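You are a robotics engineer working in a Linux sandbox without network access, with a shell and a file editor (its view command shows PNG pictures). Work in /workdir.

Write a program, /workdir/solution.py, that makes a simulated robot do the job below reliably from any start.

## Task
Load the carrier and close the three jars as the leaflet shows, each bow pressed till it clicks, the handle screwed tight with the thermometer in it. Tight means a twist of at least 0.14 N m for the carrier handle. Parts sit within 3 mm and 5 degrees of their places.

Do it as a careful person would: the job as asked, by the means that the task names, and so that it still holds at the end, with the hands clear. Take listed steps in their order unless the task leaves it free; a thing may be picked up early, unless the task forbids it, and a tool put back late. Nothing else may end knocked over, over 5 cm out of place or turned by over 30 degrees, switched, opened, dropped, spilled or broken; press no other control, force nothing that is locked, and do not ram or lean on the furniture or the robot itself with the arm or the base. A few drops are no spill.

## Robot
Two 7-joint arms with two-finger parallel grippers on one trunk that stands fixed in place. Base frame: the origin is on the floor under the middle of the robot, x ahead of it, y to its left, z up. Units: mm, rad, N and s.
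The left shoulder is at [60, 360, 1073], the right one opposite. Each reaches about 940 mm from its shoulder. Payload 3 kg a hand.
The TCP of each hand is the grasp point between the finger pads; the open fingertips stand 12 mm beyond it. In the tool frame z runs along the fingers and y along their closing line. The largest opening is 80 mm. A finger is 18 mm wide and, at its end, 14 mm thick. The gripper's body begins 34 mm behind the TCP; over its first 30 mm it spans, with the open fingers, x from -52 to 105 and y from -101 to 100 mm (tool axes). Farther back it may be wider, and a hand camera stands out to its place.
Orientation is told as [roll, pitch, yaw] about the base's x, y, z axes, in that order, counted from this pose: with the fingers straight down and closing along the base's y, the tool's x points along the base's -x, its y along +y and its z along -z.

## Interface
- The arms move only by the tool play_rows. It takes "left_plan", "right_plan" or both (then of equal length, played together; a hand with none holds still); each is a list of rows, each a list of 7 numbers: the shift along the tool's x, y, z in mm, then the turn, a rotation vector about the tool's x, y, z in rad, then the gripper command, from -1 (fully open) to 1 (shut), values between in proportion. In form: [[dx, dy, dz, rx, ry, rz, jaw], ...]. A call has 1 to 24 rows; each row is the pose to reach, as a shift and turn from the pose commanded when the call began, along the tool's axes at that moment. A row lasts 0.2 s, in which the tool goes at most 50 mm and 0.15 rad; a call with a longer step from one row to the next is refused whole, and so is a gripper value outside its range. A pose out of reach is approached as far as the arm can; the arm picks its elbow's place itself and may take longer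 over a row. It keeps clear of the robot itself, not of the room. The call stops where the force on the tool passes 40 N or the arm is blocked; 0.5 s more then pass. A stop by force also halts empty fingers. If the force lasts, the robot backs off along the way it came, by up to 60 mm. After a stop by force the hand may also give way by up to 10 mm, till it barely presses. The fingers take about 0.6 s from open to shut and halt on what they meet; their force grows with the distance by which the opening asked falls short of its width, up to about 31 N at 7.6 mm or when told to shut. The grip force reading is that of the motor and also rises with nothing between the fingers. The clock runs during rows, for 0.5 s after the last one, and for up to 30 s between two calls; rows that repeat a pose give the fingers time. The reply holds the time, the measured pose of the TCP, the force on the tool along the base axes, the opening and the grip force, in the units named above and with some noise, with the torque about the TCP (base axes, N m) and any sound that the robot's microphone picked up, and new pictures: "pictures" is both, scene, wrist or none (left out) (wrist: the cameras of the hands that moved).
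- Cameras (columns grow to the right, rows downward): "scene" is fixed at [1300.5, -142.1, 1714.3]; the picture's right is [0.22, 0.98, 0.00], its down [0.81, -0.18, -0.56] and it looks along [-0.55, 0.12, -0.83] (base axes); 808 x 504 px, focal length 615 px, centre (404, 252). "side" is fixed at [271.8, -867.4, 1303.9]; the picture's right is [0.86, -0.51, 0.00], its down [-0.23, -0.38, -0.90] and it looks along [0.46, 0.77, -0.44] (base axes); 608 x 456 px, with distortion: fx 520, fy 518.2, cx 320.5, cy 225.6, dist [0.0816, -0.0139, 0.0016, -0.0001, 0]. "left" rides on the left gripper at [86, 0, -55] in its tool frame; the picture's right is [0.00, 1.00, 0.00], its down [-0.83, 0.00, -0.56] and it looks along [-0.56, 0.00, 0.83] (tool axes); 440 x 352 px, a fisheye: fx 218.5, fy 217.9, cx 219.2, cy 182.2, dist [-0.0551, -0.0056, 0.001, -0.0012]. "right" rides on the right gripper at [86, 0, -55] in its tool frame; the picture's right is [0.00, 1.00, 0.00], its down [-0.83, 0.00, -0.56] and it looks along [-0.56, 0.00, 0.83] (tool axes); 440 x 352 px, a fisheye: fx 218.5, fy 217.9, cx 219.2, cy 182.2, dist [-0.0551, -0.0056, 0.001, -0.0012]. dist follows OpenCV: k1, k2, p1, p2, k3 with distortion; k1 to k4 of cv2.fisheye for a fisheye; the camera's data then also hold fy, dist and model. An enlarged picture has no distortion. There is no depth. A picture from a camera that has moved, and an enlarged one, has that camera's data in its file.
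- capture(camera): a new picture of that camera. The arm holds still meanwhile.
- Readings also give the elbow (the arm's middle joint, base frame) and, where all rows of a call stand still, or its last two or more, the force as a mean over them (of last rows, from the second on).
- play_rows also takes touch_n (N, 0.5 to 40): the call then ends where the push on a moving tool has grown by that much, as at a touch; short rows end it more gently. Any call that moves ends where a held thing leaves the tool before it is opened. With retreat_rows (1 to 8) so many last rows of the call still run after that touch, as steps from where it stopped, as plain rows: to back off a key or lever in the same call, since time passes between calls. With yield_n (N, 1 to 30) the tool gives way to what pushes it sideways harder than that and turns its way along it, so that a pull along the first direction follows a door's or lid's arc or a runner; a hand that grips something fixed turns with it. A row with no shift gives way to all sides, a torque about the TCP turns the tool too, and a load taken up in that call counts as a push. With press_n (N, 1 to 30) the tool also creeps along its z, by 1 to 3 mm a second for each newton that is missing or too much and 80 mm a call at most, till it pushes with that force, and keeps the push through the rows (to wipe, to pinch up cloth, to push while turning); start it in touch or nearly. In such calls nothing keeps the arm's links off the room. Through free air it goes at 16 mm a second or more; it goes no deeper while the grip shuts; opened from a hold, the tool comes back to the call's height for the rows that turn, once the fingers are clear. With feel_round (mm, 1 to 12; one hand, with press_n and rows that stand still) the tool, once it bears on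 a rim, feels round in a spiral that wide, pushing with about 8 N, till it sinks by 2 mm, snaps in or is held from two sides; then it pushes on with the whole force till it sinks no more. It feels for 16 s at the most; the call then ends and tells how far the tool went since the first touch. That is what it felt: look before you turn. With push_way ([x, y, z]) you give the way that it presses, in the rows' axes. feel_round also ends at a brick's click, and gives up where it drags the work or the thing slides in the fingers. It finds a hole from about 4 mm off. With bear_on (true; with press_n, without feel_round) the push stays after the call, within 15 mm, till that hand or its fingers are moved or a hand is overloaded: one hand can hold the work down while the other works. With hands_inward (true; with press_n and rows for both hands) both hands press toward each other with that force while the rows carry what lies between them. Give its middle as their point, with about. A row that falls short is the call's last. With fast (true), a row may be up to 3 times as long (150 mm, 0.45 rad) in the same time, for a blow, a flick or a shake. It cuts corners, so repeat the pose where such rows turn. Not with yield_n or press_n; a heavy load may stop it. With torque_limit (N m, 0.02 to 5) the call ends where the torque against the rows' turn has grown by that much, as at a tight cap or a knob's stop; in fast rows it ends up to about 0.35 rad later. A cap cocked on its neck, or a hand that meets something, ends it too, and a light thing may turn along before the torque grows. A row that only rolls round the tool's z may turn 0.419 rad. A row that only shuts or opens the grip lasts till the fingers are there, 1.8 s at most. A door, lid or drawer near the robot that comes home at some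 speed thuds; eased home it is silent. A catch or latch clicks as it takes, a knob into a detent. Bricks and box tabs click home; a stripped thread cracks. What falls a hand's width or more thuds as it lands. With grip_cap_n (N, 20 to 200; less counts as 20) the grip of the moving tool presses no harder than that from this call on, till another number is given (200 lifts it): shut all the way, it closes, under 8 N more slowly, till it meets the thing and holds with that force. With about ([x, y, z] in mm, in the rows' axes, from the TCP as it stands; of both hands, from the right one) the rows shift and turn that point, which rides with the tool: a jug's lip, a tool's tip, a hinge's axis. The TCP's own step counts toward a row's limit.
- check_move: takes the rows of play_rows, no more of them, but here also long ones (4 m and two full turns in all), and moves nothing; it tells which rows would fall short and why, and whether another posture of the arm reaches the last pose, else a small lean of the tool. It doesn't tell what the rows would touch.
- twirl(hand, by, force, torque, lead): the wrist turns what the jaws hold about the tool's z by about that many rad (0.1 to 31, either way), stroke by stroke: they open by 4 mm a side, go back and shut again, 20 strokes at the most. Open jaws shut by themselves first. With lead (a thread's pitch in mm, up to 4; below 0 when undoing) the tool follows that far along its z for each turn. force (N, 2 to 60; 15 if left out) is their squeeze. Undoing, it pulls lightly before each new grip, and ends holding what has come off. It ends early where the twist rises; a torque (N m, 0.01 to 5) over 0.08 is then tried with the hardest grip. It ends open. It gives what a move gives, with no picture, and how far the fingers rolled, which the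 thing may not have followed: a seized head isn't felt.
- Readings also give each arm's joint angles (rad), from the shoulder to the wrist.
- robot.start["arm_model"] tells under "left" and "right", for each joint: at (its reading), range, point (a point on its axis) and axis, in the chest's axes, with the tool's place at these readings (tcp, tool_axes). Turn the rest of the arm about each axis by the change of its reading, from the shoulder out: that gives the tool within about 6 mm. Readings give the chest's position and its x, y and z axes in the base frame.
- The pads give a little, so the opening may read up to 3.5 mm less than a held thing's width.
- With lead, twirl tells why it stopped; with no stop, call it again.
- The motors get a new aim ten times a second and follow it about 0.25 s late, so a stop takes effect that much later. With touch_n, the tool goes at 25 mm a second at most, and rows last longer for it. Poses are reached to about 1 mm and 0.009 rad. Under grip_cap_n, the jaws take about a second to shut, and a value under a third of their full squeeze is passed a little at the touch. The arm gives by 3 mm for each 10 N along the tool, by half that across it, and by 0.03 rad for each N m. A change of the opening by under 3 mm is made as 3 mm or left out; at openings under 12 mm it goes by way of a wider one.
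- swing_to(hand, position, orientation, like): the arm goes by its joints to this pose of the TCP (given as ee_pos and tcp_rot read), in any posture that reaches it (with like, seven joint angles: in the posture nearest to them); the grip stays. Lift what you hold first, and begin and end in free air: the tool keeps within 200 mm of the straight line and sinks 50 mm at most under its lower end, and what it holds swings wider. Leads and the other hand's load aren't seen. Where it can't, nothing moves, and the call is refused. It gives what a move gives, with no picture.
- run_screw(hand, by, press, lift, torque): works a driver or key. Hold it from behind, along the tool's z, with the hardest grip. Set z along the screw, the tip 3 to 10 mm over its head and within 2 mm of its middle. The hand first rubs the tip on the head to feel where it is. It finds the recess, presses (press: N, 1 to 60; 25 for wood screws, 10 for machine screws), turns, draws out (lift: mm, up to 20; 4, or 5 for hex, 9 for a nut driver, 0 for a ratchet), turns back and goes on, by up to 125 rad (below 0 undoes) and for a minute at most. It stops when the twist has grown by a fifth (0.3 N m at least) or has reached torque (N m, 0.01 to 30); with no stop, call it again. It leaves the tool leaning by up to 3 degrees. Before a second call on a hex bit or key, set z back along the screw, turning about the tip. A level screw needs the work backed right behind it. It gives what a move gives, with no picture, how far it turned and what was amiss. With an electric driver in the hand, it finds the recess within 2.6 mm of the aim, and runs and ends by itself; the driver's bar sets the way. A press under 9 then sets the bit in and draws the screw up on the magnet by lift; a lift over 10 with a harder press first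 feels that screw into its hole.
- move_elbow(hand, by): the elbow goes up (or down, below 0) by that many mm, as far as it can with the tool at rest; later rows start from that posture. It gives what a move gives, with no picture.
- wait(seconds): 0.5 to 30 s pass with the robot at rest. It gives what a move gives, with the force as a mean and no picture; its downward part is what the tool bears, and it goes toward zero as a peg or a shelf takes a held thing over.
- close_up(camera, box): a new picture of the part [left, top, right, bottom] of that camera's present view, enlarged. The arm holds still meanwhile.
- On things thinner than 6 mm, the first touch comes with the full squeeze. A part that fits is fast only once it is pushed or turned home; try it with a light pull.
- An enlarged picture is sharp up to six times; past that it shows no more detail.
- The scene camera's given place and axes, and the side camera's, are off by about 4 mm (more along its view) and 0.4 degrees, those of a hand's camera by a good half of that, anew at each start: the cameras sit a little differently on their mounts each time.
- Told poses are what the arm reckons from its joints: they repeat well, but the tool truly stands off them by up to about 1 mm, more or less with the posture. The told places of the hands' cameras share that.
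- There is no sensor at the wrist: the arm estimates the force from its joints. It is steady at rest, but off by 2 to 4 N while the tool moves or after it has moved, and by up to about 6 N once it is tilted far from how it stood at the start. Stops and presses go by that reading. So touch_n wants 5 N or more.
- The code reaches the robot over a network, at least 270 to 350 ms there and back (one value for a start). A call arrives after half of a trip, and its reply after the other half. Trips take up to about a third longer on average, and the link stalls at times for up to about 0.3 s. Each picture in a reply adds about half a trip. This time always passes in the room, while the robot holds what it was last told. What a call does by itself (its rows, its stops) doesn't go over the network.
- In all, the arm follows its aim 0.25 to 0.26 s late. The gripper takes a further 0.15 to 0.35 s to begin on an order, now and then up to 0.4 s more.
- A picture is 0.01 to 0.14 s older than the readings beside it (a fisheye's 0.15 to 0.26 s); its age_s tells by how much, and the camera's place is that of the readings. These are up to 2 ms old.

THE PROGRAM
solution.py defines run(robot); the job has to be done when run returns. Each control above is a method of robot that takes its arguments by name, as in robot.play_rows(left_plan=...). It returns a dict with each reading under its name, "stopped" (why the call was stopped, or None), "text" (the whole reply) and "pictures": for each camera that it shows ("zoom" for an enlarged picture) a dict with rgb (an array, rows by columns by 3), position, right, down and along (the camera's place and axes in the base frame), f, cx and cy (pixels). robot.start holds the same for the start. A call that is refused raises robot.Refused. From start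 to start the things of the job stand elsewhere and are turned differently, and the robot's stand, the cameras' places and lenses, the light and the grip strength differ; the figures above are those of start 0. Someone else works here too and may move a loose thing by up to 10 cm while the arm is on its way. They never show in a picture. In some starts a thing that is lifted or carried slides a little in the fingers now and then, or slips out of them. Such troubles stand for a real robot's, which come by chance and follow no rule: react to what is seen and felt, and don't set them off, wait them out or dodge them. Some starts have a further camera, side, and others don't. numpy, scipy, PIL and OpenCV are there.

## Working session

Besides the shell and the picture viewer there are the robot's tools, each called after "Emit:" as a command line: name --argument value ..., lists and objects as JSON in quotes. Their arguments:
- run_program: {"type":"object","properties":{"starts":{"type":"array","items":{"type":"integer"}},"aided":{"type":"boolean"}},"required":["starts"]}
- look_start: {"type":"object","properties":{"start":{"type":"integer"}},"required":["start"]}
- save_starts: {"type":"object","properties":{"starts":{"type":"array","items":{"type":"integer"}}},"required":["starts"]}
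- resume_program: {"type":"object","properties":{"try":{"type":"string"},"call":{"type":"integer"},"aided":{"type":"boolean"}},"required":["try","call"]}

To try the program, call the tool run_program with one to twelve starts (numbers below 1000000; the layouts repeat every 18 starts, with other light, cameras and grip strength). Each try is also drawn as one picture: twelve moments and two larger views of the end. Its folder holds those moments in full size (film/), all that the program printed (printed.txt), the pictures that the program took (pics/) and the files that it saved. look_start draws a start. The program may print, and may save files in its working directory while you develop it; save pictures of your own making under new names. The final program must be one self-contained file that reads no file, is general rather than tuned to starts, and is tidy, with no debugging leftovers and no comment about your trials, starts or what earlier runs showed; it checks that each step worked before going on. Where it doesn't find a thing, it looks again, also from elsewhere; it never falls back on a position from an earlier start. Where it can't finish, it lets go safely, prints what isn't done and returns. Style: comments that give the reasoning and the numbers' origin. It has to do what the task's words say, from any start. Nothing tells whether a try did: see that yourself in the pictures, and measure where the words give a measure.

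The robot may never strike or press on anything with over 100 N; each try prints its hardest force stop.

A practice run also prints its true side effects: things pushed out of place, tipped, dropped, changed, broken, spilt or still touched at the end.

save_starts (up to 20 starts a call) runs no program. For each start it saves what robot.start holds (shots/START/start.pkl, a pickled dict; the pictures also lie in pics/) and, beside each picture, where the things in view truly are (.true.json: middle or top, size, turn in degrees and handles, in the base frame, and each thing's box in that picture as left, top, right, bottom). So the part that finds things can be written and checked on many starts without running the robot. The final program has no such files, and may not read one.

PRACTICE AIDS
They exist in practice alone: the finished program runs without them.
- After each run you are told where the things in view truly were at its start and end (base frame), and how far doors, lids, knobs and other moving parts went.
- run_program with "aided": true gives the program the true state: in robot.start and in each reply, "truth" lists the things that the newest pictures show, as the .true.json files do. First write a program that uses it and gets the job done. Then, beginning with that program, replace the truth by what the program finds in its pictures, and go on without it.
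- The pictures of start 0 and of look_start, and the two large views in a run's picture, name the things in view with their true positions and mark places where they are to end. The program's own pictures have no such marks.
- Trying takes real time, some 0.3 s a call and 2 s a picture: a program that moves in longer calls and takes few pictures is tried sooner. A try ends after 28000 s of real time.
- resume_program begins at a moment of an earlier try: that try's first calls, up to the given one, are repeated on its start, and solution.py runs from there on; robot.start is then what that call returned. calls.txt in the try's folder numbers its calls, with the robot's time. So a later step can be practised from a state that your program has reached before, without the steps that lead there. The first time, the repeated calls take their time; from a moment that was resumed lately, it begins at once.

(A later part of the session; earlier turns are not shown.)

```bash
cd /workdir && cat src/p7_job.py
```

```text
# ---------------------------------------------------------------- looking and planning

MATCH = 0.5         # the least share of an outline that has to show in a close picture
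HOVER = 100         # a camera this far over its grasp has the part in the middle of its picture


class Cell:
    """Both arms and what they know: finding things, and choosing how to take them and where to put them."""

    def __init__(self, robot):
        self.link, self.world = Link(robot), World()
        self.arms = [Arm(self.link, self.world, name) for name in ("left", "right")]
        self.lane = None        # the stretch along which the carrier is to slide
        self.failed = []        # tool poses at which a pick went wrong

    def other(self, arm):
        return self.arms[arm is self.arms[0]]

    def use(self, arm):
        """The hands don't keep clear of each other, so one waits at its own side while the other works."""
        self.other(arm).park()
        return arm

    def overview(self, x, y, z):
        """A picture straight down from there, 64 degrees wide. The camera goes ahead of the hand,
        and the hand leans out by 24 degrees, so that the fingers stay at the picture's edge."""
        arm = self.use(self.arms[int(y < 0)])
        R = turn(-24 * DEG * EY) @ turn(np.pi * UP) @ DOWN
        arm.travel(Pose((np.clip(x, 600, 850), np.clip(y, -520, 520), z) - R @ CAMERA.p, R))
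        return arm, arm.snap([119, 42, 319, 242])

    def survey(self, shift=0):
        """Eight overlapping pictures that take in all that the arms can reach, each with its arm."""
        return [self.overview(x - shift, side * (y + shift), 1150 - shift)
                for side in (1, -1) for x, y in ((650, 150), (850, 150), (850, 450), (650, 450))]

    def explore(self):
        """Find the carrier, use it to set the cameras right, and then find the rest in the same pictures."""
        for arm in self.arms:
            arm.lens = Pose()
        shots = self.survey()
        views = [view for _, view in shots]
        self.world.find_furniture(views)
        self.world.find_parts(views, [CARRIER])
        for arm in self.arms[::-1]:
            self.calibrate(arm)
        for arm, view in shots:
            view.camera = view.camera @ arm.lens
        self.world.find_parts(views, LYING)
        if self.world.lacks(BOARD):
            self.find(BOARD)

    def find(self, shape, near=None):
        """Look for a part that isn't known: from three places over where it was, then all over the table."""
        for shift in ((0, 0), (-70, 70), (70, -70)) if near is not None else ():
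            self.world.find_parts([self.overview(*(near[:2] + shift), 1080)[1]], [shape])
            if not self.world.lacks(shape):
                return
        for shift in (0, 50):
            self.world.find_parts([view for _, view in self.survey(shift)], [shape])
            if not self.world.lacks(shape):
                return

    def lose(self, thing):
        """Forget where the thing was, and look for it."""
        place = thing.middle
        self.world.things.remove(thing)
        self.find(thing.shape, place)

    def lookout(self, arm, point, yaw):
        """A pose with the point on the camera's axis, 210 mm off, as near this yaw as the arm can."""
        outward = turn(heading(point - arm.shoulder) * UP)
        for lean, off in sorted(grid([0, 15, 30, 45], range(-90, 91, 15)).tolist(), key=lambda o: o[0] + abs(o[1])):
            R = outward @ turn(-lean * DEG * EY) @ turn((yaw + off) * DEG * UP) @ DOWN
            pose = Pose(point - R @ CAMERA((0, 0, 210)), R)
            lift = max(0, arm.travel_height([pose], arm.span()) - pose.p[2])
            if lift < 40 and arm.reaches(pose.raised(lift)):
                return pose.raised(lift)
        raise Trouble(f"the {arm.name} camera can't get near the carrier")

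    def calibrate(self, arm):
        """The camera sits up to about 6 mm off its told place. Seen from three sides, the carrier has
        to come out at one place, level and on the table; least squares give the camera's shift and turn."""
        for _ in range(3):
            rows, sights = [], 0
            carrier = self.the(CARRIER)
            for yaw in (0, -90, -180):
                self.use(arm).travel(self.lookout(arm, carrier.middle, yaw * arm.side))
                view, fit = self.measure(arm, carrier, [(5, 5, 4, 1, 1, 3)])
                if fit.match < MATCH:
                    break
                R, lever = view.camera.R, np.cross(np.eye(3), view.camera.local(fit.pose.p))
                lean = shortest_turn(UP, fit.pose.R[:, 2])
                # Unknowns: shift, turn, the carrier's place. A fit is good to 0.4 mm and 0.2 degrees.
                rows += [np.column_stack([-R, R @ lever, np.eye(3), fit.pose.p]) / 0.4,
                         np.column_stack([0 * R, -R, 0 * R, lean])[:2] / (0.2 * DEG)]
                sights += 1
            if sights < 3:
                self.lose(carrier)
                continue
            priors = np.column_stack([np.eye(9), TABLE * np.eye(9)[8]]) * np.array([1 / 3] * 3 + [4 / DEG] * 3 + [0, 0, 2])[:, None]
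            system = np.vstack(rows + [priors])
            x = np.linalg.lstsq(system[:, :9], system[:, 9], rcond=None)[0]
            if np.abs(system[:, :9] @ x - system[:, 9]).max() < 4:
                arm.lens = arm.lens @ Pose(x[:3], turn(x[3:6]))
                carrier.put(Pose(x[6:], turn(heading(fit.pose.R[:, 0]) * UP)), None)
                return
        raise Trouble(f"the {arm.name} camera's pictures of the carrier don't agree")

    def loose(self, shape):
        """The parts of this kind that lie about; it looks for them if none is known."""
        if all(thing.base for thing in self.world.all(shape)):
            self.find(shape)
        things = [thing for thing in self.world.all(shape) if not thing.base]
        if not things:
            raise Trouble(f"no {shape.name} is to be seen")
        return things

    def the(self, shape):
        return self.loose(shape)[0]

    def measure(self, arm, thing, looses):
        """Fit the thing in a close picture. A wider `loose` is tried only if the fit is poor, and has
        to do clearly better, as it has more ways to fit by chance."""
        shape, middle = thing.shape, thing.middle
        view = arm.look(middle + (thing.skin - middle) * (1 + 2 * max(looses[0][:3]) / shape.radius))
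        screens = self.world.screens(but=thing) + arm.screens(True) + self.other(arm).screens(False)
        pivot = thing.base.grasp.spot if thing.base in self.arms else shape.middle
        best = None
        for loose in looses:
            if best is None or best.match < 0.75:
                loose = np.multiply(loose, [1] * 5 + [shape.symmetry < 24])     # a round part shows no spin
                fit = track(view, shape, thing.pose, loose, pivot, screens)
                best = fit if best is None or fit.match > best.match + 0.1 else best
        return view, best

    def sight(self, arm, thing, *looses):
        """Correct the thing's pose by a close picture; tells whether it showed there."""
        fit = self.measure(arm, thing, looses)[1]
        if fit.match >= MATCH:
            thing.put(fit.pose, thing.base)
        return fit.match >= MATCH

    def sight_held(self, arm, thing):
        """See how the thing lies in the hand that holds it. If the picture doesn't tell, the grasp does."""
        across = np.abs(thing.offset.R)
        loose = np.concatenate([IN_HAND[:3] @ across, IN_HAND[3:] @ across])
        loose[:3] += thing.base is not arm      # the two arms' readings differ by about a millimetre
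        self.sight(arm, thing, loose, 2.5 * loose)

    def choose(self, thing, allowed=lambda arm, tool: True):
        """The best way to pick the thing up, as (cost, arm, grasp, tool pose), or None."""
        options = []
        for spin, grasp in itertools.product(thing.shape.spins, GRASPS[thing.shape]):
            tool = thing.pose @ spin @ grasp.pose
            if lean_of(tool) < 50 * DEG:
                cost = 200 * grasp.role + grasp.cost + lean_of(tool) / DEG
                cost += 150 * sum(apart(tool.p, bad.p) < 15 and angle_between(tool.R, bad.R) < 0.3 for bad in self.failed)
                for arm in self.arms:
                    if arm.reaches(tool) and arm.reaches(tool.raised(HOVER)):
                        effort = 0.05 * arm.stretch(tool) + max(0, arm.stretch(tool) - 700) + 2 * abs(arm.twist(tool))
                        effort += 4 * angle_between(tool.R, arm.aim.R) + 0.02 * apart(tool.p, arm.aim.p)
                        # 6 mm of room round the hand are better than the 2 that will do.
                        options += [(cost + effort + extra, margin, arm, grasp, tool) for margin, extra in ((6, 0), (2, 40))]
        for cost, margin, arm, grasp, tool in sorted(options, key=lambda option: option[0]):
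            lift = max(0, grasp.gap - arm.room(tool, grasp.opening, margin, [thing]))
            if lift <= grasp.play and allowed(arm, tool):
                return cost, arm, grasp, tool.raised(lift)
        return None

    def free_places(self, but):
        """Places well on the table, and how far each lies from the nearest thing or the carrier's lane."""
        places = grid(np.arange(560.0, 900, 20), np.arange(-620.0, 621, 20), [TABLE])
        places = places[self.world.inland(places) > 70]
        skins = np.vstack([thing.skin[:, :2] for thing in self.world.things if thing is not but])
        free = cKDTree(skins).query(places[:, :2])[0]
        if self.lane:
            free = np.minimum(free, from_stretch(places, *self.lane) - PLATE)
        return places, free

    def resting_pose(self, arm):
        """The tool pose that puts the load down on a free spot, from where it is easy to take."""
        thing, held = arm.load, arm.pose
        places, free = self.free_places(thing)
        stretch = np.hypot(*(places - arm.shoulder)[:, :2].T)
        merit = np.minimum(free, 130) - 0.05 * np.hypot(*(places - thing.middle)[:, :2].T) - np.maximum(stretch - 740, 0)
        offset, fallback = thing.offset, None
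        for place, angle in itertools.product(places[np.argsort(-merit)[:15]], (0, 45, -45, 90, -90, 135, -135, 180)):
            tool = held.turned(angle * DEG * UP, thing.middle).moved(place - thing.middle)
            tool = tool.raised(TABLE - (tool @ offset)(thing.shape.skin)[:, 2].min())
            lift = max(0, 0.3 - arm.room(tool, arm.grasp.opening, 6, [thing]))
            if lift < 10 and arm.reaches(tool) and arm.reaches(tool.raised(HOVER)):
                fallback = fallback or tool.raised(lift)
                thing.put(tool @ offset, None)
                choice = self.choose(thing)
                thing.base, thing.offset = arm, offset
                if choice and choice[2].role != MOVE:
                    return tool.raised(lift)
        if not fallback:
            raise Trouble(f"there is no room to put the {thing.shape.name} down")
        return fallback

    def meeting(self, giver):
        """The giver's pose for a handover: over free table, with the hands leaning 45 degrees away from each
        other, so that they stand at a right angle, and with both cameras hanging down on the outside."""
        taker, thing = self.other(giver), giver.load
        R = turn(-giver.side * 45 * DEG * EX) @ giver.home.R
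        places, free = self.free_places(thing)
        for place in places[np.argsort(0.2 * np.abs(places[:, 1]) + 0.1 * places[:, 0] - np.minimum(free, 100))]:
            give = Pose(place, R)
            grasp, take = self.taking(taker, give @ thing.offset, thing.shape)
            if giver.reaches(give.raised(150)) and taker.reaches(take.raised(150)):
                lift = max(giver.travel_height([give], giver.span()) - give.p[2],
                           taker.travel_height([take], grasp.opening) - take.p[2])
                if giver.reaches(give.raised(lift)) and taker.reaches(take.raised(lift)):
                    return give.raised(lift)
        raise Trouble("the hands can't meet")

    def taking(self, taker, pose, shape):
        """The grasp and tool pose for taking a part that is held out at this pose."""
        R = turn(-taker.side * 45 * DEG * EX) @ taker.home.R
        options = [(grasp, pose @ spin @ grasp.pose) for spin in shape.spins for grasp in GRASPS[shape] if grasp.role == PLACE]
        return min(options, key=lambda option: angle_between(option[1].R, R))

    def placing(self, arm, seat_pose):
        """The seat's pose, spun so that the arm can best put its load there."""
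        options = []
        for spin in arm.load.shape.spins:
            tool = seat_pose @ spin @ arm.load.offset.inv()
            if arm.reaches(tool) and arm.reaches(tool.raised(HOVER)):
                cost = arm.stretch(tool) / 30 + abs(arm.twist(tool))
                options.append((cost + 0.5 * angle_between(tool.R, arm.aim.R), spin, tool))
        for _, spin, tool in sorted(options, key=lambda option: option[0]):
            if arm.room(tool, arm.grasp.opening, 2, [arm.load]) > -12:      # a ring is let go 10 mm over its seat
                return spin
        raise Trouble(f"the {arm.name} hand can't get to the {arm.load.shape.name}'s place")
```

```bash
cd /workdir && cat src/p8_steps.py dev/log.py
```

```text
# ---------------------------------------------------------------- the job


class Job(Cell):
    def __init__(self, robot):
        super().__init__(robot)
        self.seats = seats()

    def run(self):
        for arm in self.arms:
            arm.park()
        self.persist(lambda: self.explore() or True)
        self.persist(self.fetch_carrier)
        for seat in self.seats:
            self.persist(lambda: self.mount(seat))

    def persist(self, step):
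        """Repeat the step till it tells that it is through, and start anew from a safe state after each trouble."""
        troubles, shaken = 0, False
        for _ in range(40):
            try:
                if shaken:
                    self.recover()
                    shaken = False
                if step():
                    return
            except Trouble as trouble:
                troubles, shaken = troubles + 1, True
                print(f"again: {trouble}")
                if troubles == 8:
                    break
        raise Trouble("a step fails again and again")

    def recover(self):
        """Get both hands up from the table, and look for what has fallen."""
        for arm in self.arms:
            arm.travel(arm.aim)
        while self.world.fallen:
            self.lose(self.world.fallen.pop())

    def holder(self):
        return next((arm for arm in self.arms if arm.load), None)

    # -- taking and putting down

    def pick(self, things, allowed=lambda arm, tool: True):
        """Grip the one of these things that is easiest to take. Gives the arm, or None if it only got nearer."""
        choices = [(choice, thing) for thing in things if (choice := self.choose(thing, allowed))]
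        if not choices:
            return self.make_room(things[0])
        (_, arm, grasp, tool), thing = min(choices, key=lambda c: c[0][0])
        self.use(arm).travel(tool.raised(HOVER))
        arm.open(grasp.opening)
        self.world.rest(thing)
        if not self.sight(arm, thing, RESTING[thing.shape], ANYHOW):
            self.world.mirages.append((thing.shape, thing.middle))
            return self.lose(thing)
        choice = self.choose(thing, allowed)
        if not choice or choice[1] is not arm:
            return None
        _, _, grasp, tool = choice
        arm.open(grasp.opening)
        arm.travel(tool)
        try:
            # Quickly while only the fingers are among the things, and slowly for the last 12 mm.
            touched = arm.feel(tool.raised(12), 8, 10) or arm.feel(tool, 8, 3)
            if touched and arm.pose.p[2] > tool.p[2] + grasp.play + 1:
                raise Trouble(f"the {arm.name} hand met something over the {thing.shape.name}")
            # Someone may have moved it while the hand came down.
            planned = thing.middle
            if not self.sight(arm, thing, np.minimum(RESTING[thing.shape], 2)) or apart(thing.middle, planned) > 3.5:
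                raise Trouble(f"the {thing.shape.name} isn't between the fingers")
            arm.grip(thing, grasp)
        except Trouble:
            self.failed.append(tool)
            raise
        return arm

    def make_room(self, thing):
        """Take away the nearest loose thing that can be taken."""
        others = [other for other in self.world.things if other.shape in GRASPS and other.shape is not CARRIER
                  and other is not thing and not other.base and apart(other.middle, thing.middle) < 200]
        for other in sorted(others, key=lambda other: apart(other.middle, thing.middle)):
            if self.choose(other):
                arm = self.pick([other])
                return arm and self.put_aside(arm)
        raise Trouble(f"there is no way to take the {thing.shape.name}")

    def put_aside(self, arm):
        arm.travel(arm.aim)
        tool = self.resting_pose(arm)
        arm.travel(tool)
        if not arm.feel(tool.raised(12), 8, 10):
            arm.feel(tool, 6, 2)
        arm.release()
        arm.travel(arm.aim)

    def hand_over(self, giver):
        taker, thing = self.other(giver), giver.load
        giver.travel(self.meeting(giver))
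        grasp, tool = self.taking(taker, thing.pose, thing.shape)
        taker.open(grasp.opening)
        taker.travel(tool @ Pose((0, 0, -60)))
        try:
            self.sight_held(taker, thing)
            grasp, tool = self.taking(taker, thing.pose, thing.shape)
            taker.settle(tool @ Pose((0, 0, -25)))
            if taker.feel(tool, 8, 4):
                raise Trouble(f"the {taker.name} hand met something at the handover")
            taker.grip(thing, grasp)
            giver.release(opening=min(80, giver.grasp.opening + 10))
        finally:
            spare = giver if taker.load else taker
            spare.withdraw()
            spare.park()

    # -- the carrier

    def handy(self, carrier_pose, spare):
        """Whether both arms reach all cups with upright hands (795 mm from a shoulder), with so much to spare."""
        return all(apart(cup, arm.shoulder) < 795 - spare for cup in carrier_pose(CUPS) for arm in self.arms)

    def fetch_carrier(self):
        """Slide the carrier to where both arms can work on it, clearing its way first."""
        if self.holder():
            return self.put_aside(self.holder())
        carrier = self.the(CARRIER)
        if self.handy(carrier.pose, 5):
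            self.lane = None
            return True
        start = carrier.pose.p
        options = []
        goals = grid(np.arange(600.0, 760, 10), np.arange(-120.0, 121, 10), [start[2]])
        others = [thing for thing in self.world.things if thing is not carrier and not thing.base]
        for goal in goals[self.world.inland(goals) > PLATE + 25]:
            if self.handy(Pose(goal, carrier.pose.R), 15):
                # Loose things keep 25 mm from the plate, which leaves room to take them later.
                gaps = [(from_stretch(thing.skin, start, goal).min() - PLATE, thing) for thing in others]
                blockers = [thing for gap, thing in gaps if gap < 25 and thing.shape in GRASPS]
                squeeze = max([15 - gap for gap, thing in gaps if thing.shape not in GRASPS] + [0])
                options.append((apart(start, goal) + 100 * len(blockers) + 100 * squeeze, goal, blockers))
        if not options:
            raise Trouble("there is no place for the carrier that both arms reach")
        _, goal, blockers = min(options, key=lambda option: option[0])
        self.lane = (start, goal)
        if blockers:
            self.pick(blockers)
            return False

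        def can_slide(arm, tool):
            way = arm.way(tool, tool.moved(goal - start), 15)
            return arm.reaches(way[-1]) and all(arm.room(pose, 20, 8, [carrier]) > 1 for pose in way)

        arm = self.pick([carrier], can_slide)
        if arm:
            try:
                arm.feel(arm.aim.moved((goal - carrier.pose.p) * (1, 1, 0)), 15, 5)
            finally:
                arm.release()
                carrier.put(Pose((*carrier.pose.p[:2], TABLE), turn(heading(carrier.pose.R[:, 0]) * UP)), None)
            arm.travel(self.lookout(arm, carrier.middle, 0))
            self.sight_carrier(arm)
        return False

    def sight_carrier(self, arm):
        carrier = self.the(CARRIER)
        if not self.sight(arm, carrier, RESTING[CARRIER], (8, 8, 0.7, 0, 0, 12)):
            raise Trouble("the carrier isn't where it was")
        return carrier

    # -- the leaflet's steps

    def mount(self, seat):
        """Take the next step towards filling this seat; tells whether it is filled."""
        arm = self.holder()
        if not arm:
            things = self.loose(seat.shape)
            strays = [thing for thing in things if apart(thing.middle, self.the(CARRIER).middle) < PLATE]
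            self.pick(strays or things)
        elif arm.grasp.role == MOVE or arm.load.shape is not seat.shape:
            self.put_aside(arm)
        elif arm.grasp.role == GIVE:
            self.hand_over(arm)
        else:
            self.put_on(arm, seat)
        return seat.thing is not None

    def put_on(self, arm, seat):
        thing, carrier = arm.load, self.the(CARRIER)
        place = seat.pose @ self.placing(arm, carrier.pose @ seat.pose)

        def goal():
            return carrier.pose @ place @ thing.offset.inv()

        arm.travel(goal().raised(seat.entry + 20))
        self.sight_carrier(arm)
        self.sight_held(arm, thing)
        tool = goal()
        if not arm.reaches(tool):
            raise Trouble("the carrier has moved out of reach")
        arm.glide(tool.raised(max(arm.aim.p[2] - tool.p[2], seat.entry + 20)))
        if arm.feel(tool.raised(seat.entry + 8), 8, 10):
            raise Trouble(f"the {thing.shape.name} met something over its place")
        arm.settle(tool.raised(seat.entry + 4))
        if seat.shape is RING:
            self.drop_ring(arm, tool)
        elif seat.shape is BOW:
            self.press_bow(arm, tool)
        else:
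            self.insert(arm, tool, 5 if seat.shape is HANDLE else 0)
        if seat.shape is HANDLE:
            self.screw(arm, carrier, place)
        arm.release(opening=12 if seat.shape is RING else None)
        arm.travel(arm.aim.raised(60))
        self.check(arm, thing, carrier, place)
        seat.thing = thing

    def insert(self, arm, tool, short):
        """Lower the load till it bears on something. If that is a rim, feel round for the hole."""
        arm.feel(tool.raised(short - 4), 6, 2)
        if arm.pose.p[2] > tool.p[2] + short + 3:
            arm.follow([arm.aim] * 3, press_n=8, feel_round=4)
            arm.glide(arm.aim.raised(0.5))
            arm.feel(arm.aim.raised(tool.p[2] + short - 4 - arm.aim.p[2]), 6, 2)
        if arm.pose.p[2] > tool.p[2] + short + 3:
            raise Trouble(f"the {arm.load.shape.name} doesn't go in")

    def drop_ring(self, arm, tool):
        """The finger inside the ring can't pass the jar's mouth, so the ring is let go just over it."""
        arm.settle(tool.raised(0.8 - arm.room(tool, arm.span(), 2, [arm.load])))

    def press_bow(self, arm, tool):
        """Press in steps till the hooks click under the jar's flange; a catch takes 25 N at the most."""
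        arm.feel(tool, 6, 2)
        for _ in range(16):
            if "snap" in self.link.readings["text"]:
                break
            if arm.reading("wrist_force")[2] > 32:
                raise Trouble("the bow doesn't click")
            arm.follow([arm.aim.raised(-1.5)])
        else:
            raise Trouble("the bow doesn't click")
        arm.follow([arm.aim.raised(arm.pose.p[2] - arm.aim.p[2])])      # the arm has given way: unload it

    def screw(self, arm, carrier, place):
        """Run the handle down its 5 mm of thread (1.25 mm a turn), then tighten it."""
        handle = arm.load
        handle.put(handle.pose, carrier)
        arm.load = None
        for _ in range(4):
            reply = self.link.call("twirl", hand=arm.name, by=12, force=25, torque=0.2, lead=1.25)
            arm.aim, arm.opening = arm.pose, round(arm.reading("gripper_width"))
            if reply["stopped"]:
                break
        # The strokes may have dragged the carrier a little, and left the wrist anywhere in its range.
        arm.open(arm.grasp.opening)
        arm.travel(arm.aim.raised(40))
        self.sight_carrier(arm)
        handle.put(carrier.pose @ place, carrier)
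        tools = [handle.pose @ spin @ arm.grasp.pose for spin in HANDLE.spins]
        tool = min(tools, key=lambda tool: abs(arm.twist(tool)))
        arm.travel(tool)
        if arm.feel(tool, 8, 5):
            raise Trouble("the hand met something over the handle")
        arm.grip(handle, arm.grasp)
        # 0.5 N m stands well clear of both the 0.14 asked for and the reading's noise (0.1). The push
        # keeps the carrier from turning along.
        for _ in range(3):
            turns = [arm.aim @ Pose(R=turn(0.03 * k * UP)) for k in range(1, 21)]
            if arm.follow(turns, press_n=15, torque_limit=0.5):
                return
        raise Trouble("the handle doesn't get tight")

    def check(self, arm, thing, carrier, place):
        """See that the part sits within the 3 mm and 5 degrees asked for, less the pictures' own error."""
        thing.put(carrier.pose @ place, None)
        if not self.sight(arm, thing, (1.5, 1.5, 1, 1, 1, 2), ANYHOW):
            self.lose(thing)
            raise Trouble(f"the {thing.shape.name} isn't at its place")
        for again in (False, True):
            if again:
                self.sight_carrier(arm)
            seated = carrier.pose @ place
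            if (np.linalg.norm(thing.middle - seated(thing.shape.middle)) < 2.5
                    and angle_between(thing.pose.R, seated.R) < 4 * DEG):
                return thing.put(seated, carrier)
        raise Trouble(f"the {thing.shape.name} doesn't sit right")

    def stand_down(self):
        """Put down what is still held, and take the hands away."""
        for step in (self.recover, lambda: self.holder() and self.put_aside(self.holder()), *(arm.park for arm in self.arms)):
            try:
                step()
            except Trouble as trouble:
                print(f"while letting go: {trouble}")


def run(robot):
    job = Job(robot)
    try:
        job.run()
    except Trouble as trouble:
        print(f"stopped: {trouble}")
    job.stand_down()
    undone = [seat.shape.name for seat in job.seats if not seat.thing]
    print("not done: " + ", ".join(undone) if undone else "done")


# ======== development log
import json, pickle, time as _time, traceback
_LOG = open("log.txt", "w"); _N = [0, 0]; _LINK = [None]
def log(*a): print(*a, file=_LOG, flush=True)
def _r(v, n=1): return np.round(np.asarray(v, float), n).tolist()
_call = Link.call
def _logged_call(self, name, **kw):
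    _LINK[0] = self
    r = _call(self, name, **kw); _N[0] += 1
    if name != "close_up":
        h = kw.get("hand") or ("left" if "left_plan" in kw else "right"); plan = kw.get(h + "_plan")
        extra = [l for l in r["text"].split("\n") if not l.startswith(("left_", "right_", "time", "chest", "left joints", "right joints", "stopped", "truth"))]
        log(f"    c{_N[0]} t={r['time']:.0f} {h[0]} {name if not plan else len(plan)} {({k: v for k, v in kw.items() if 'plan' not in k}) or ''} p={_r(r[h + '_ee_pos'])} r={_r(np.array(r[h + '_tcp_rot']) / DEG, 0)} F={_r(r[h + '_wrist_force'])} Tz={r[h + '_torque'][2]} w={r[h + '_gripper_width']}", ("STOP " + r["stopped"][:110]) if r["stopped"] else "", " | ".join(extra)[:200])
    return r
Link.call = _logged_call
_vinit = View.__init__
def _view_init(self, picture, camera):
    _vinit(self, picture, camera); _N[1] += 1; self.n = _N[1]; self.raw = picture["rgb"]
    cv2.imwrite(f"v{self.n:03d}.png", picture["rgb"][:, :, ::-1])
    json.dump(dict(f=picture["f"], cx=picture["cx"], cy=picture["cy"], position=camera.p.tolist(), right=camera.R[:, 0].tolist(), down=camera.R[:, 1].tolist(), along=camera.R[:, 2].tolist()), open(f"v{self.n:03d}.json", "w"))
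View.__init__ = _view_init
_track = track
def track(view, shape, guess, loose, pivot, screens):
    t0 = _time.process_time(); fit = _track(view, shape, guess, loose, pivot, screens)
    log(f"  v{view.n:03d} {shape.name} loose={_r(loose)} m={fit.match:.2f}/{fit.count} at={_r(fit.pose(shape.middle))} d={_r(fit.pose(shape.middle) - guess(shape.middle))} rot={_r(turn_of(fit.pose.R @ guess.R.T) / DEG)} {_time.process_time() - t0:.1f}s")
    flat = lambda P: (P.p, P.R)
    pickle.dump(dict(shape=shape.name, guess=flat(guess), loose=loose, pivot=pivot, fit=flat(fit.pose), match=fit.match, stage=_STAGE[:], screens=[(flat(p), type(s).__name__, flat(s.pose), s.half) for p, s in screens]), open(f"v{view.n:03d}.pkl", "ab"))
    return fit
_STAGE = []
def _say(a):
    if isinstance(a, Arm): return a.name
    if isinstance(a, Thing): return f"{a.shape.name}@{_r(a.middle, 0)}"
    if isinstance(a, (Seat,)): return a.shape.name
    if isinstance(a, Shape): return a.name
    if isinstance(a, list): return ",".join(_say(x) for x in a)
    return ""
def _wrap(cls, name, after=None):
    f = getattr(cls, name)
    def g(self, *a, **k):
        log(f"{name} " + " ".join(_say(x) for x in a)); _STAGE.append(name)
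        try: r = f(self, *a, **k)
        except Trouble as t:
            if not getattr(t, "told", 0): log(f"TROUBLE in {name} after c{_N[0]}: {t}"); t.told = 1
            raise
        finally: _STAGE.pop()
        if after: after(self, r, *a)
        return r
    setattr(cls, name, g)
for _n in "explore lose recover make_room put_aside hand_over put_on insert press_bow screw check stand_down sight_held".split(): _wrap(Job, _n)
_wrap(Job, "calibrate", lambda s, r, arm: log("  lens", _r(arm.lens.p), _r(turn_of(arm.lens.R) / DEG, 2)))
_wrap(Job, "pick", lambda s, arm, *a: arm and log(f"  GOT {_say(arm.load)} {arm.name} role={arm.grasp.role} spot={_r(arm.grasp.spot)} lean={lean_of(arm.pose) / DEG:.0f} w={arm.reading('gripper_width')} in tool {_r(arm.load.offset(arm.grasp.spot))}"))
_wrap(Job, "fetch_carrier", lambda s, r: log("  lane", s.lane and _r(s.lane, 0)))
_wrap(World, "find_parts", lambda s, r, *a: log("  things", " ".join(_say(t) for t in s.things if not t.base)))
_run = run
def run(robot):
    try: _run(robot)
    except Exception:
        log(traceback.format_exc()); print(traceback.format_exc()[-600:])
    log("END", _N)
```

```bash
cd /workdir && cat tools/ed.py tools/tr.sh tools/fit.py; cat /tmp/t21.py; cat /tmp/t32.py; ls runs | tail -30; ls shots | head -40; nproc; free -g
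```

```text
def sub(name,*pairs):
    import glob
    p=glob.glob(f'/workdir/src/{name}_*.py')[0] if len(name)==2 else name; s=open(p).read()
    for a,b in zip(pairs[::2],pairs[1::2]):
        assert s.count(a)==1,(s.count(a),a)
        s=s.replace(a,b)
    open(p,'w').write(s)
def between(name,a,b,new):
    import glob
    p=glob.glob(f'/workdir/src/{name}_*.py')[0] if len(name)==2 else name; s=open(p).read()
    assert s.count(a)==1,(s.count(a),a); i=s.index(a); j=s.index(b,i+1) if b else len(s)
    open(p,'w').write(s[:i]+new+s[j:])
#!/bin/bash
# tools/tr.sh RUN N [before] [after] [width]: the log around the Nth trouble
f=/workdir/runs/$1/log.txt; n=$(grep -n "^TROUBLE" $f | sed -n "$2p" | cut -d: -f1)
sed -n "$((n-${3:-14})),$((n+${4:-3}))p" $f | sed -e 's/\.0\b//g; s/, /,/g; s/stopped in row/row/; s/the force on the tool changed by as much as was asked.*/touch/; s/^ *//' | cut -c1-${5:-170}
exec(open('/workdir/tools/vis.py').read())
import pickle
SH={s.name:s for s in (CARRIER,JAR,RING,LID,BOW,HANDLE,THERMOMETER,BOARD,LEAFLET)}
def recs(n):
    out=[]
    with open(n+'.pkl','rb') as f:
        while True:
            try: r=pickle.load(f)
            except EOFError: break
            r['guess']=Pose(*r['guess']); r['fit']=Pose(*r['fit']); r['shape']=SH[r['shape']]
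            sc=[]
            for p,kind,q,half in r['screens']:
                s=(Box if kind=='Box' else Cylinder).__new__(Box if kind=='Box' else Cylinder); s.pose=Pose(*q); s.half=half; sc.append((Pose(*p),s))
            r['screens']=sc; out.append(r)
    return out
def show(names,cols=3,S=1.0,raw=False,key='fit'):
    ims=[]
    for n in names:
        k=0
        if ':' in n: n,k=n.split(':'); k=int(k)
        n='/workdir/runs/'+n; v=load(n)
        if raw: ims.append(draw(v,[],S))
        if os.path.exists(n+'.pkl'): r=recs(n)[k]; ims.append(draw(v,[(r['shape'],r[key])],S,r['screens']))
        elif not raw: ims.append(draw(v,[],S))
    h=max(i.shape[0] for i in ims); w=max(i.shape[1] for i in ims)
    sheet([np.pad(i,((0,h-i.shape[0]),(0,w-i.shape[1]),(0,0))) for i in ims],cols)
if __name__=='__main__' and len(sys.argv)>1: show(sys.argv[2:],int(sys.argv[1]),float(os.environ.get('S',1)),bool(os.environ.get('RAW')))
exec(open('/workdir/tools/vis.py').read())
sys.path.insert(0,'/workdir/tools'); import lay,time
class Fake: pass
def mk(s):
    r=Fake(); r.start=pickle.load(open(f'/workdir/shots/{s}/start.pkl','rb')); J=Job(r)
    for t in lay.things(s):
        sh,g=truth_pose(t)
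        if sh in (HANDLE,THERMOMETER):
            z=g.R[:,2]; x=unit(np.cross(UP,z)); g=Pose(g.p,np.column_stack([x,np.cross(z,x),z]))
        if sh: th=Thing(sh,g.raised(.5)); J.world.things.append(th)
    return J
if __name__=='__main__':
  for s in range(18):
    J=mk(s); out=[]; t0=time.time()
    for sh in (CARRIER,JAR,RING,LID,BOW,HANDLE,THERMOMETER):
        while J.world.all(sh):
            c,th=min([(J.choose(th),th) for th in J.world.all(sh)],key=lambda c:c[0][0] if c[0] else 1e9)
            out.append(th.shape.name[0].upper()+('--' if not c else c[1].name[0]+'pgM'[c[2].role]+('%.0f'%(lean_of(c[3])/DEG) if lean_of(c[3])>.03 else '')))
            if not c:
                A=J.arms[int(th.middle[1]<0)]; o=[(A.stretch(t),A.twist(t)/DEG,A.room(t,g.opening,2,[th]),lean_of(t)/DEG) for sp in sh.spins for g in GRASPS[sh] if lean_of(t:=th.pose@sp@g.pose)<45*DEG]
                o=np.array(o); print('   ',sh.name,th.middle,th.pose.R[:,2],'best stretch',o[o[:,2]>-2.5][:,0].min(initial=9999),'best room',o[(o[:,0]<713)&(abs(o[:,1])<150)][:,2].max(initial=-999))
            if sh is CARRIER: break
            J.world.things.remove(th)
    print(s,*out,'%.1f'%(time.time()-t0))
exec(open('/workdir/tools/fit.py').read().split("if __name__")[0])
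class Fake: pass
r=Fake(); r.start=pickle.load(open('/workdir/shots/11/start.pkl','rb')); J=Job(r)
vs=[load(f'/workdir/runs/019_start11/v{i:03d}') for i in range(1,9)]
J.world.find_furniture(vs); L=J.world.all(LEAFLET)[0]; print(L.pose.p,heading(L.pose.R[:,0])/DEG)
th=Thing(LID,Pose((913,341,741.5))); J.world.things.append(th)
A=J.arms[0]
o=[(A.stretch(t),A.stretch(t.raised(HOVER)),A.twist(t)/DEG,A.room(t,g.opening,2,[th]),lean_of(t)/DEG,heading(t.R[:,2])/DEG) for sp in LID.spins for g in GRASPS[LID] if lean_of(t:=th.pose@sp@g.pose)<45*DEG]
o=np.array(o); print(o[(o[:,1]<716)&(o[:,4]<25)])
print(J.choose(th))
th.put(Pose((910,341,740.5)),None); print(J.choose(th))
007_start14
008_start14
009_start14
010_start14
011_start14
012_start3
013_start3
014_start3
015_start0
015_start1
016_start0
016_start1
016_start2
016_start3
018_start10
018_start5
019_start0
019_start1
019_start10
019_start11
019_start12
019_start2
019_start3
019_start4
019_start6
019_start7
019_start8
019_start9
020_start1
021_start1
0
1
10
1001
11
12
13
14
15
16
17
2
20002
3
300003
4
400004
5
500005
6
7
777777
8
9
2
               total        used        free      shared  buff/cache   available
Mem:               3           0           3           0           0           3
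Swap:              0           0           0
```

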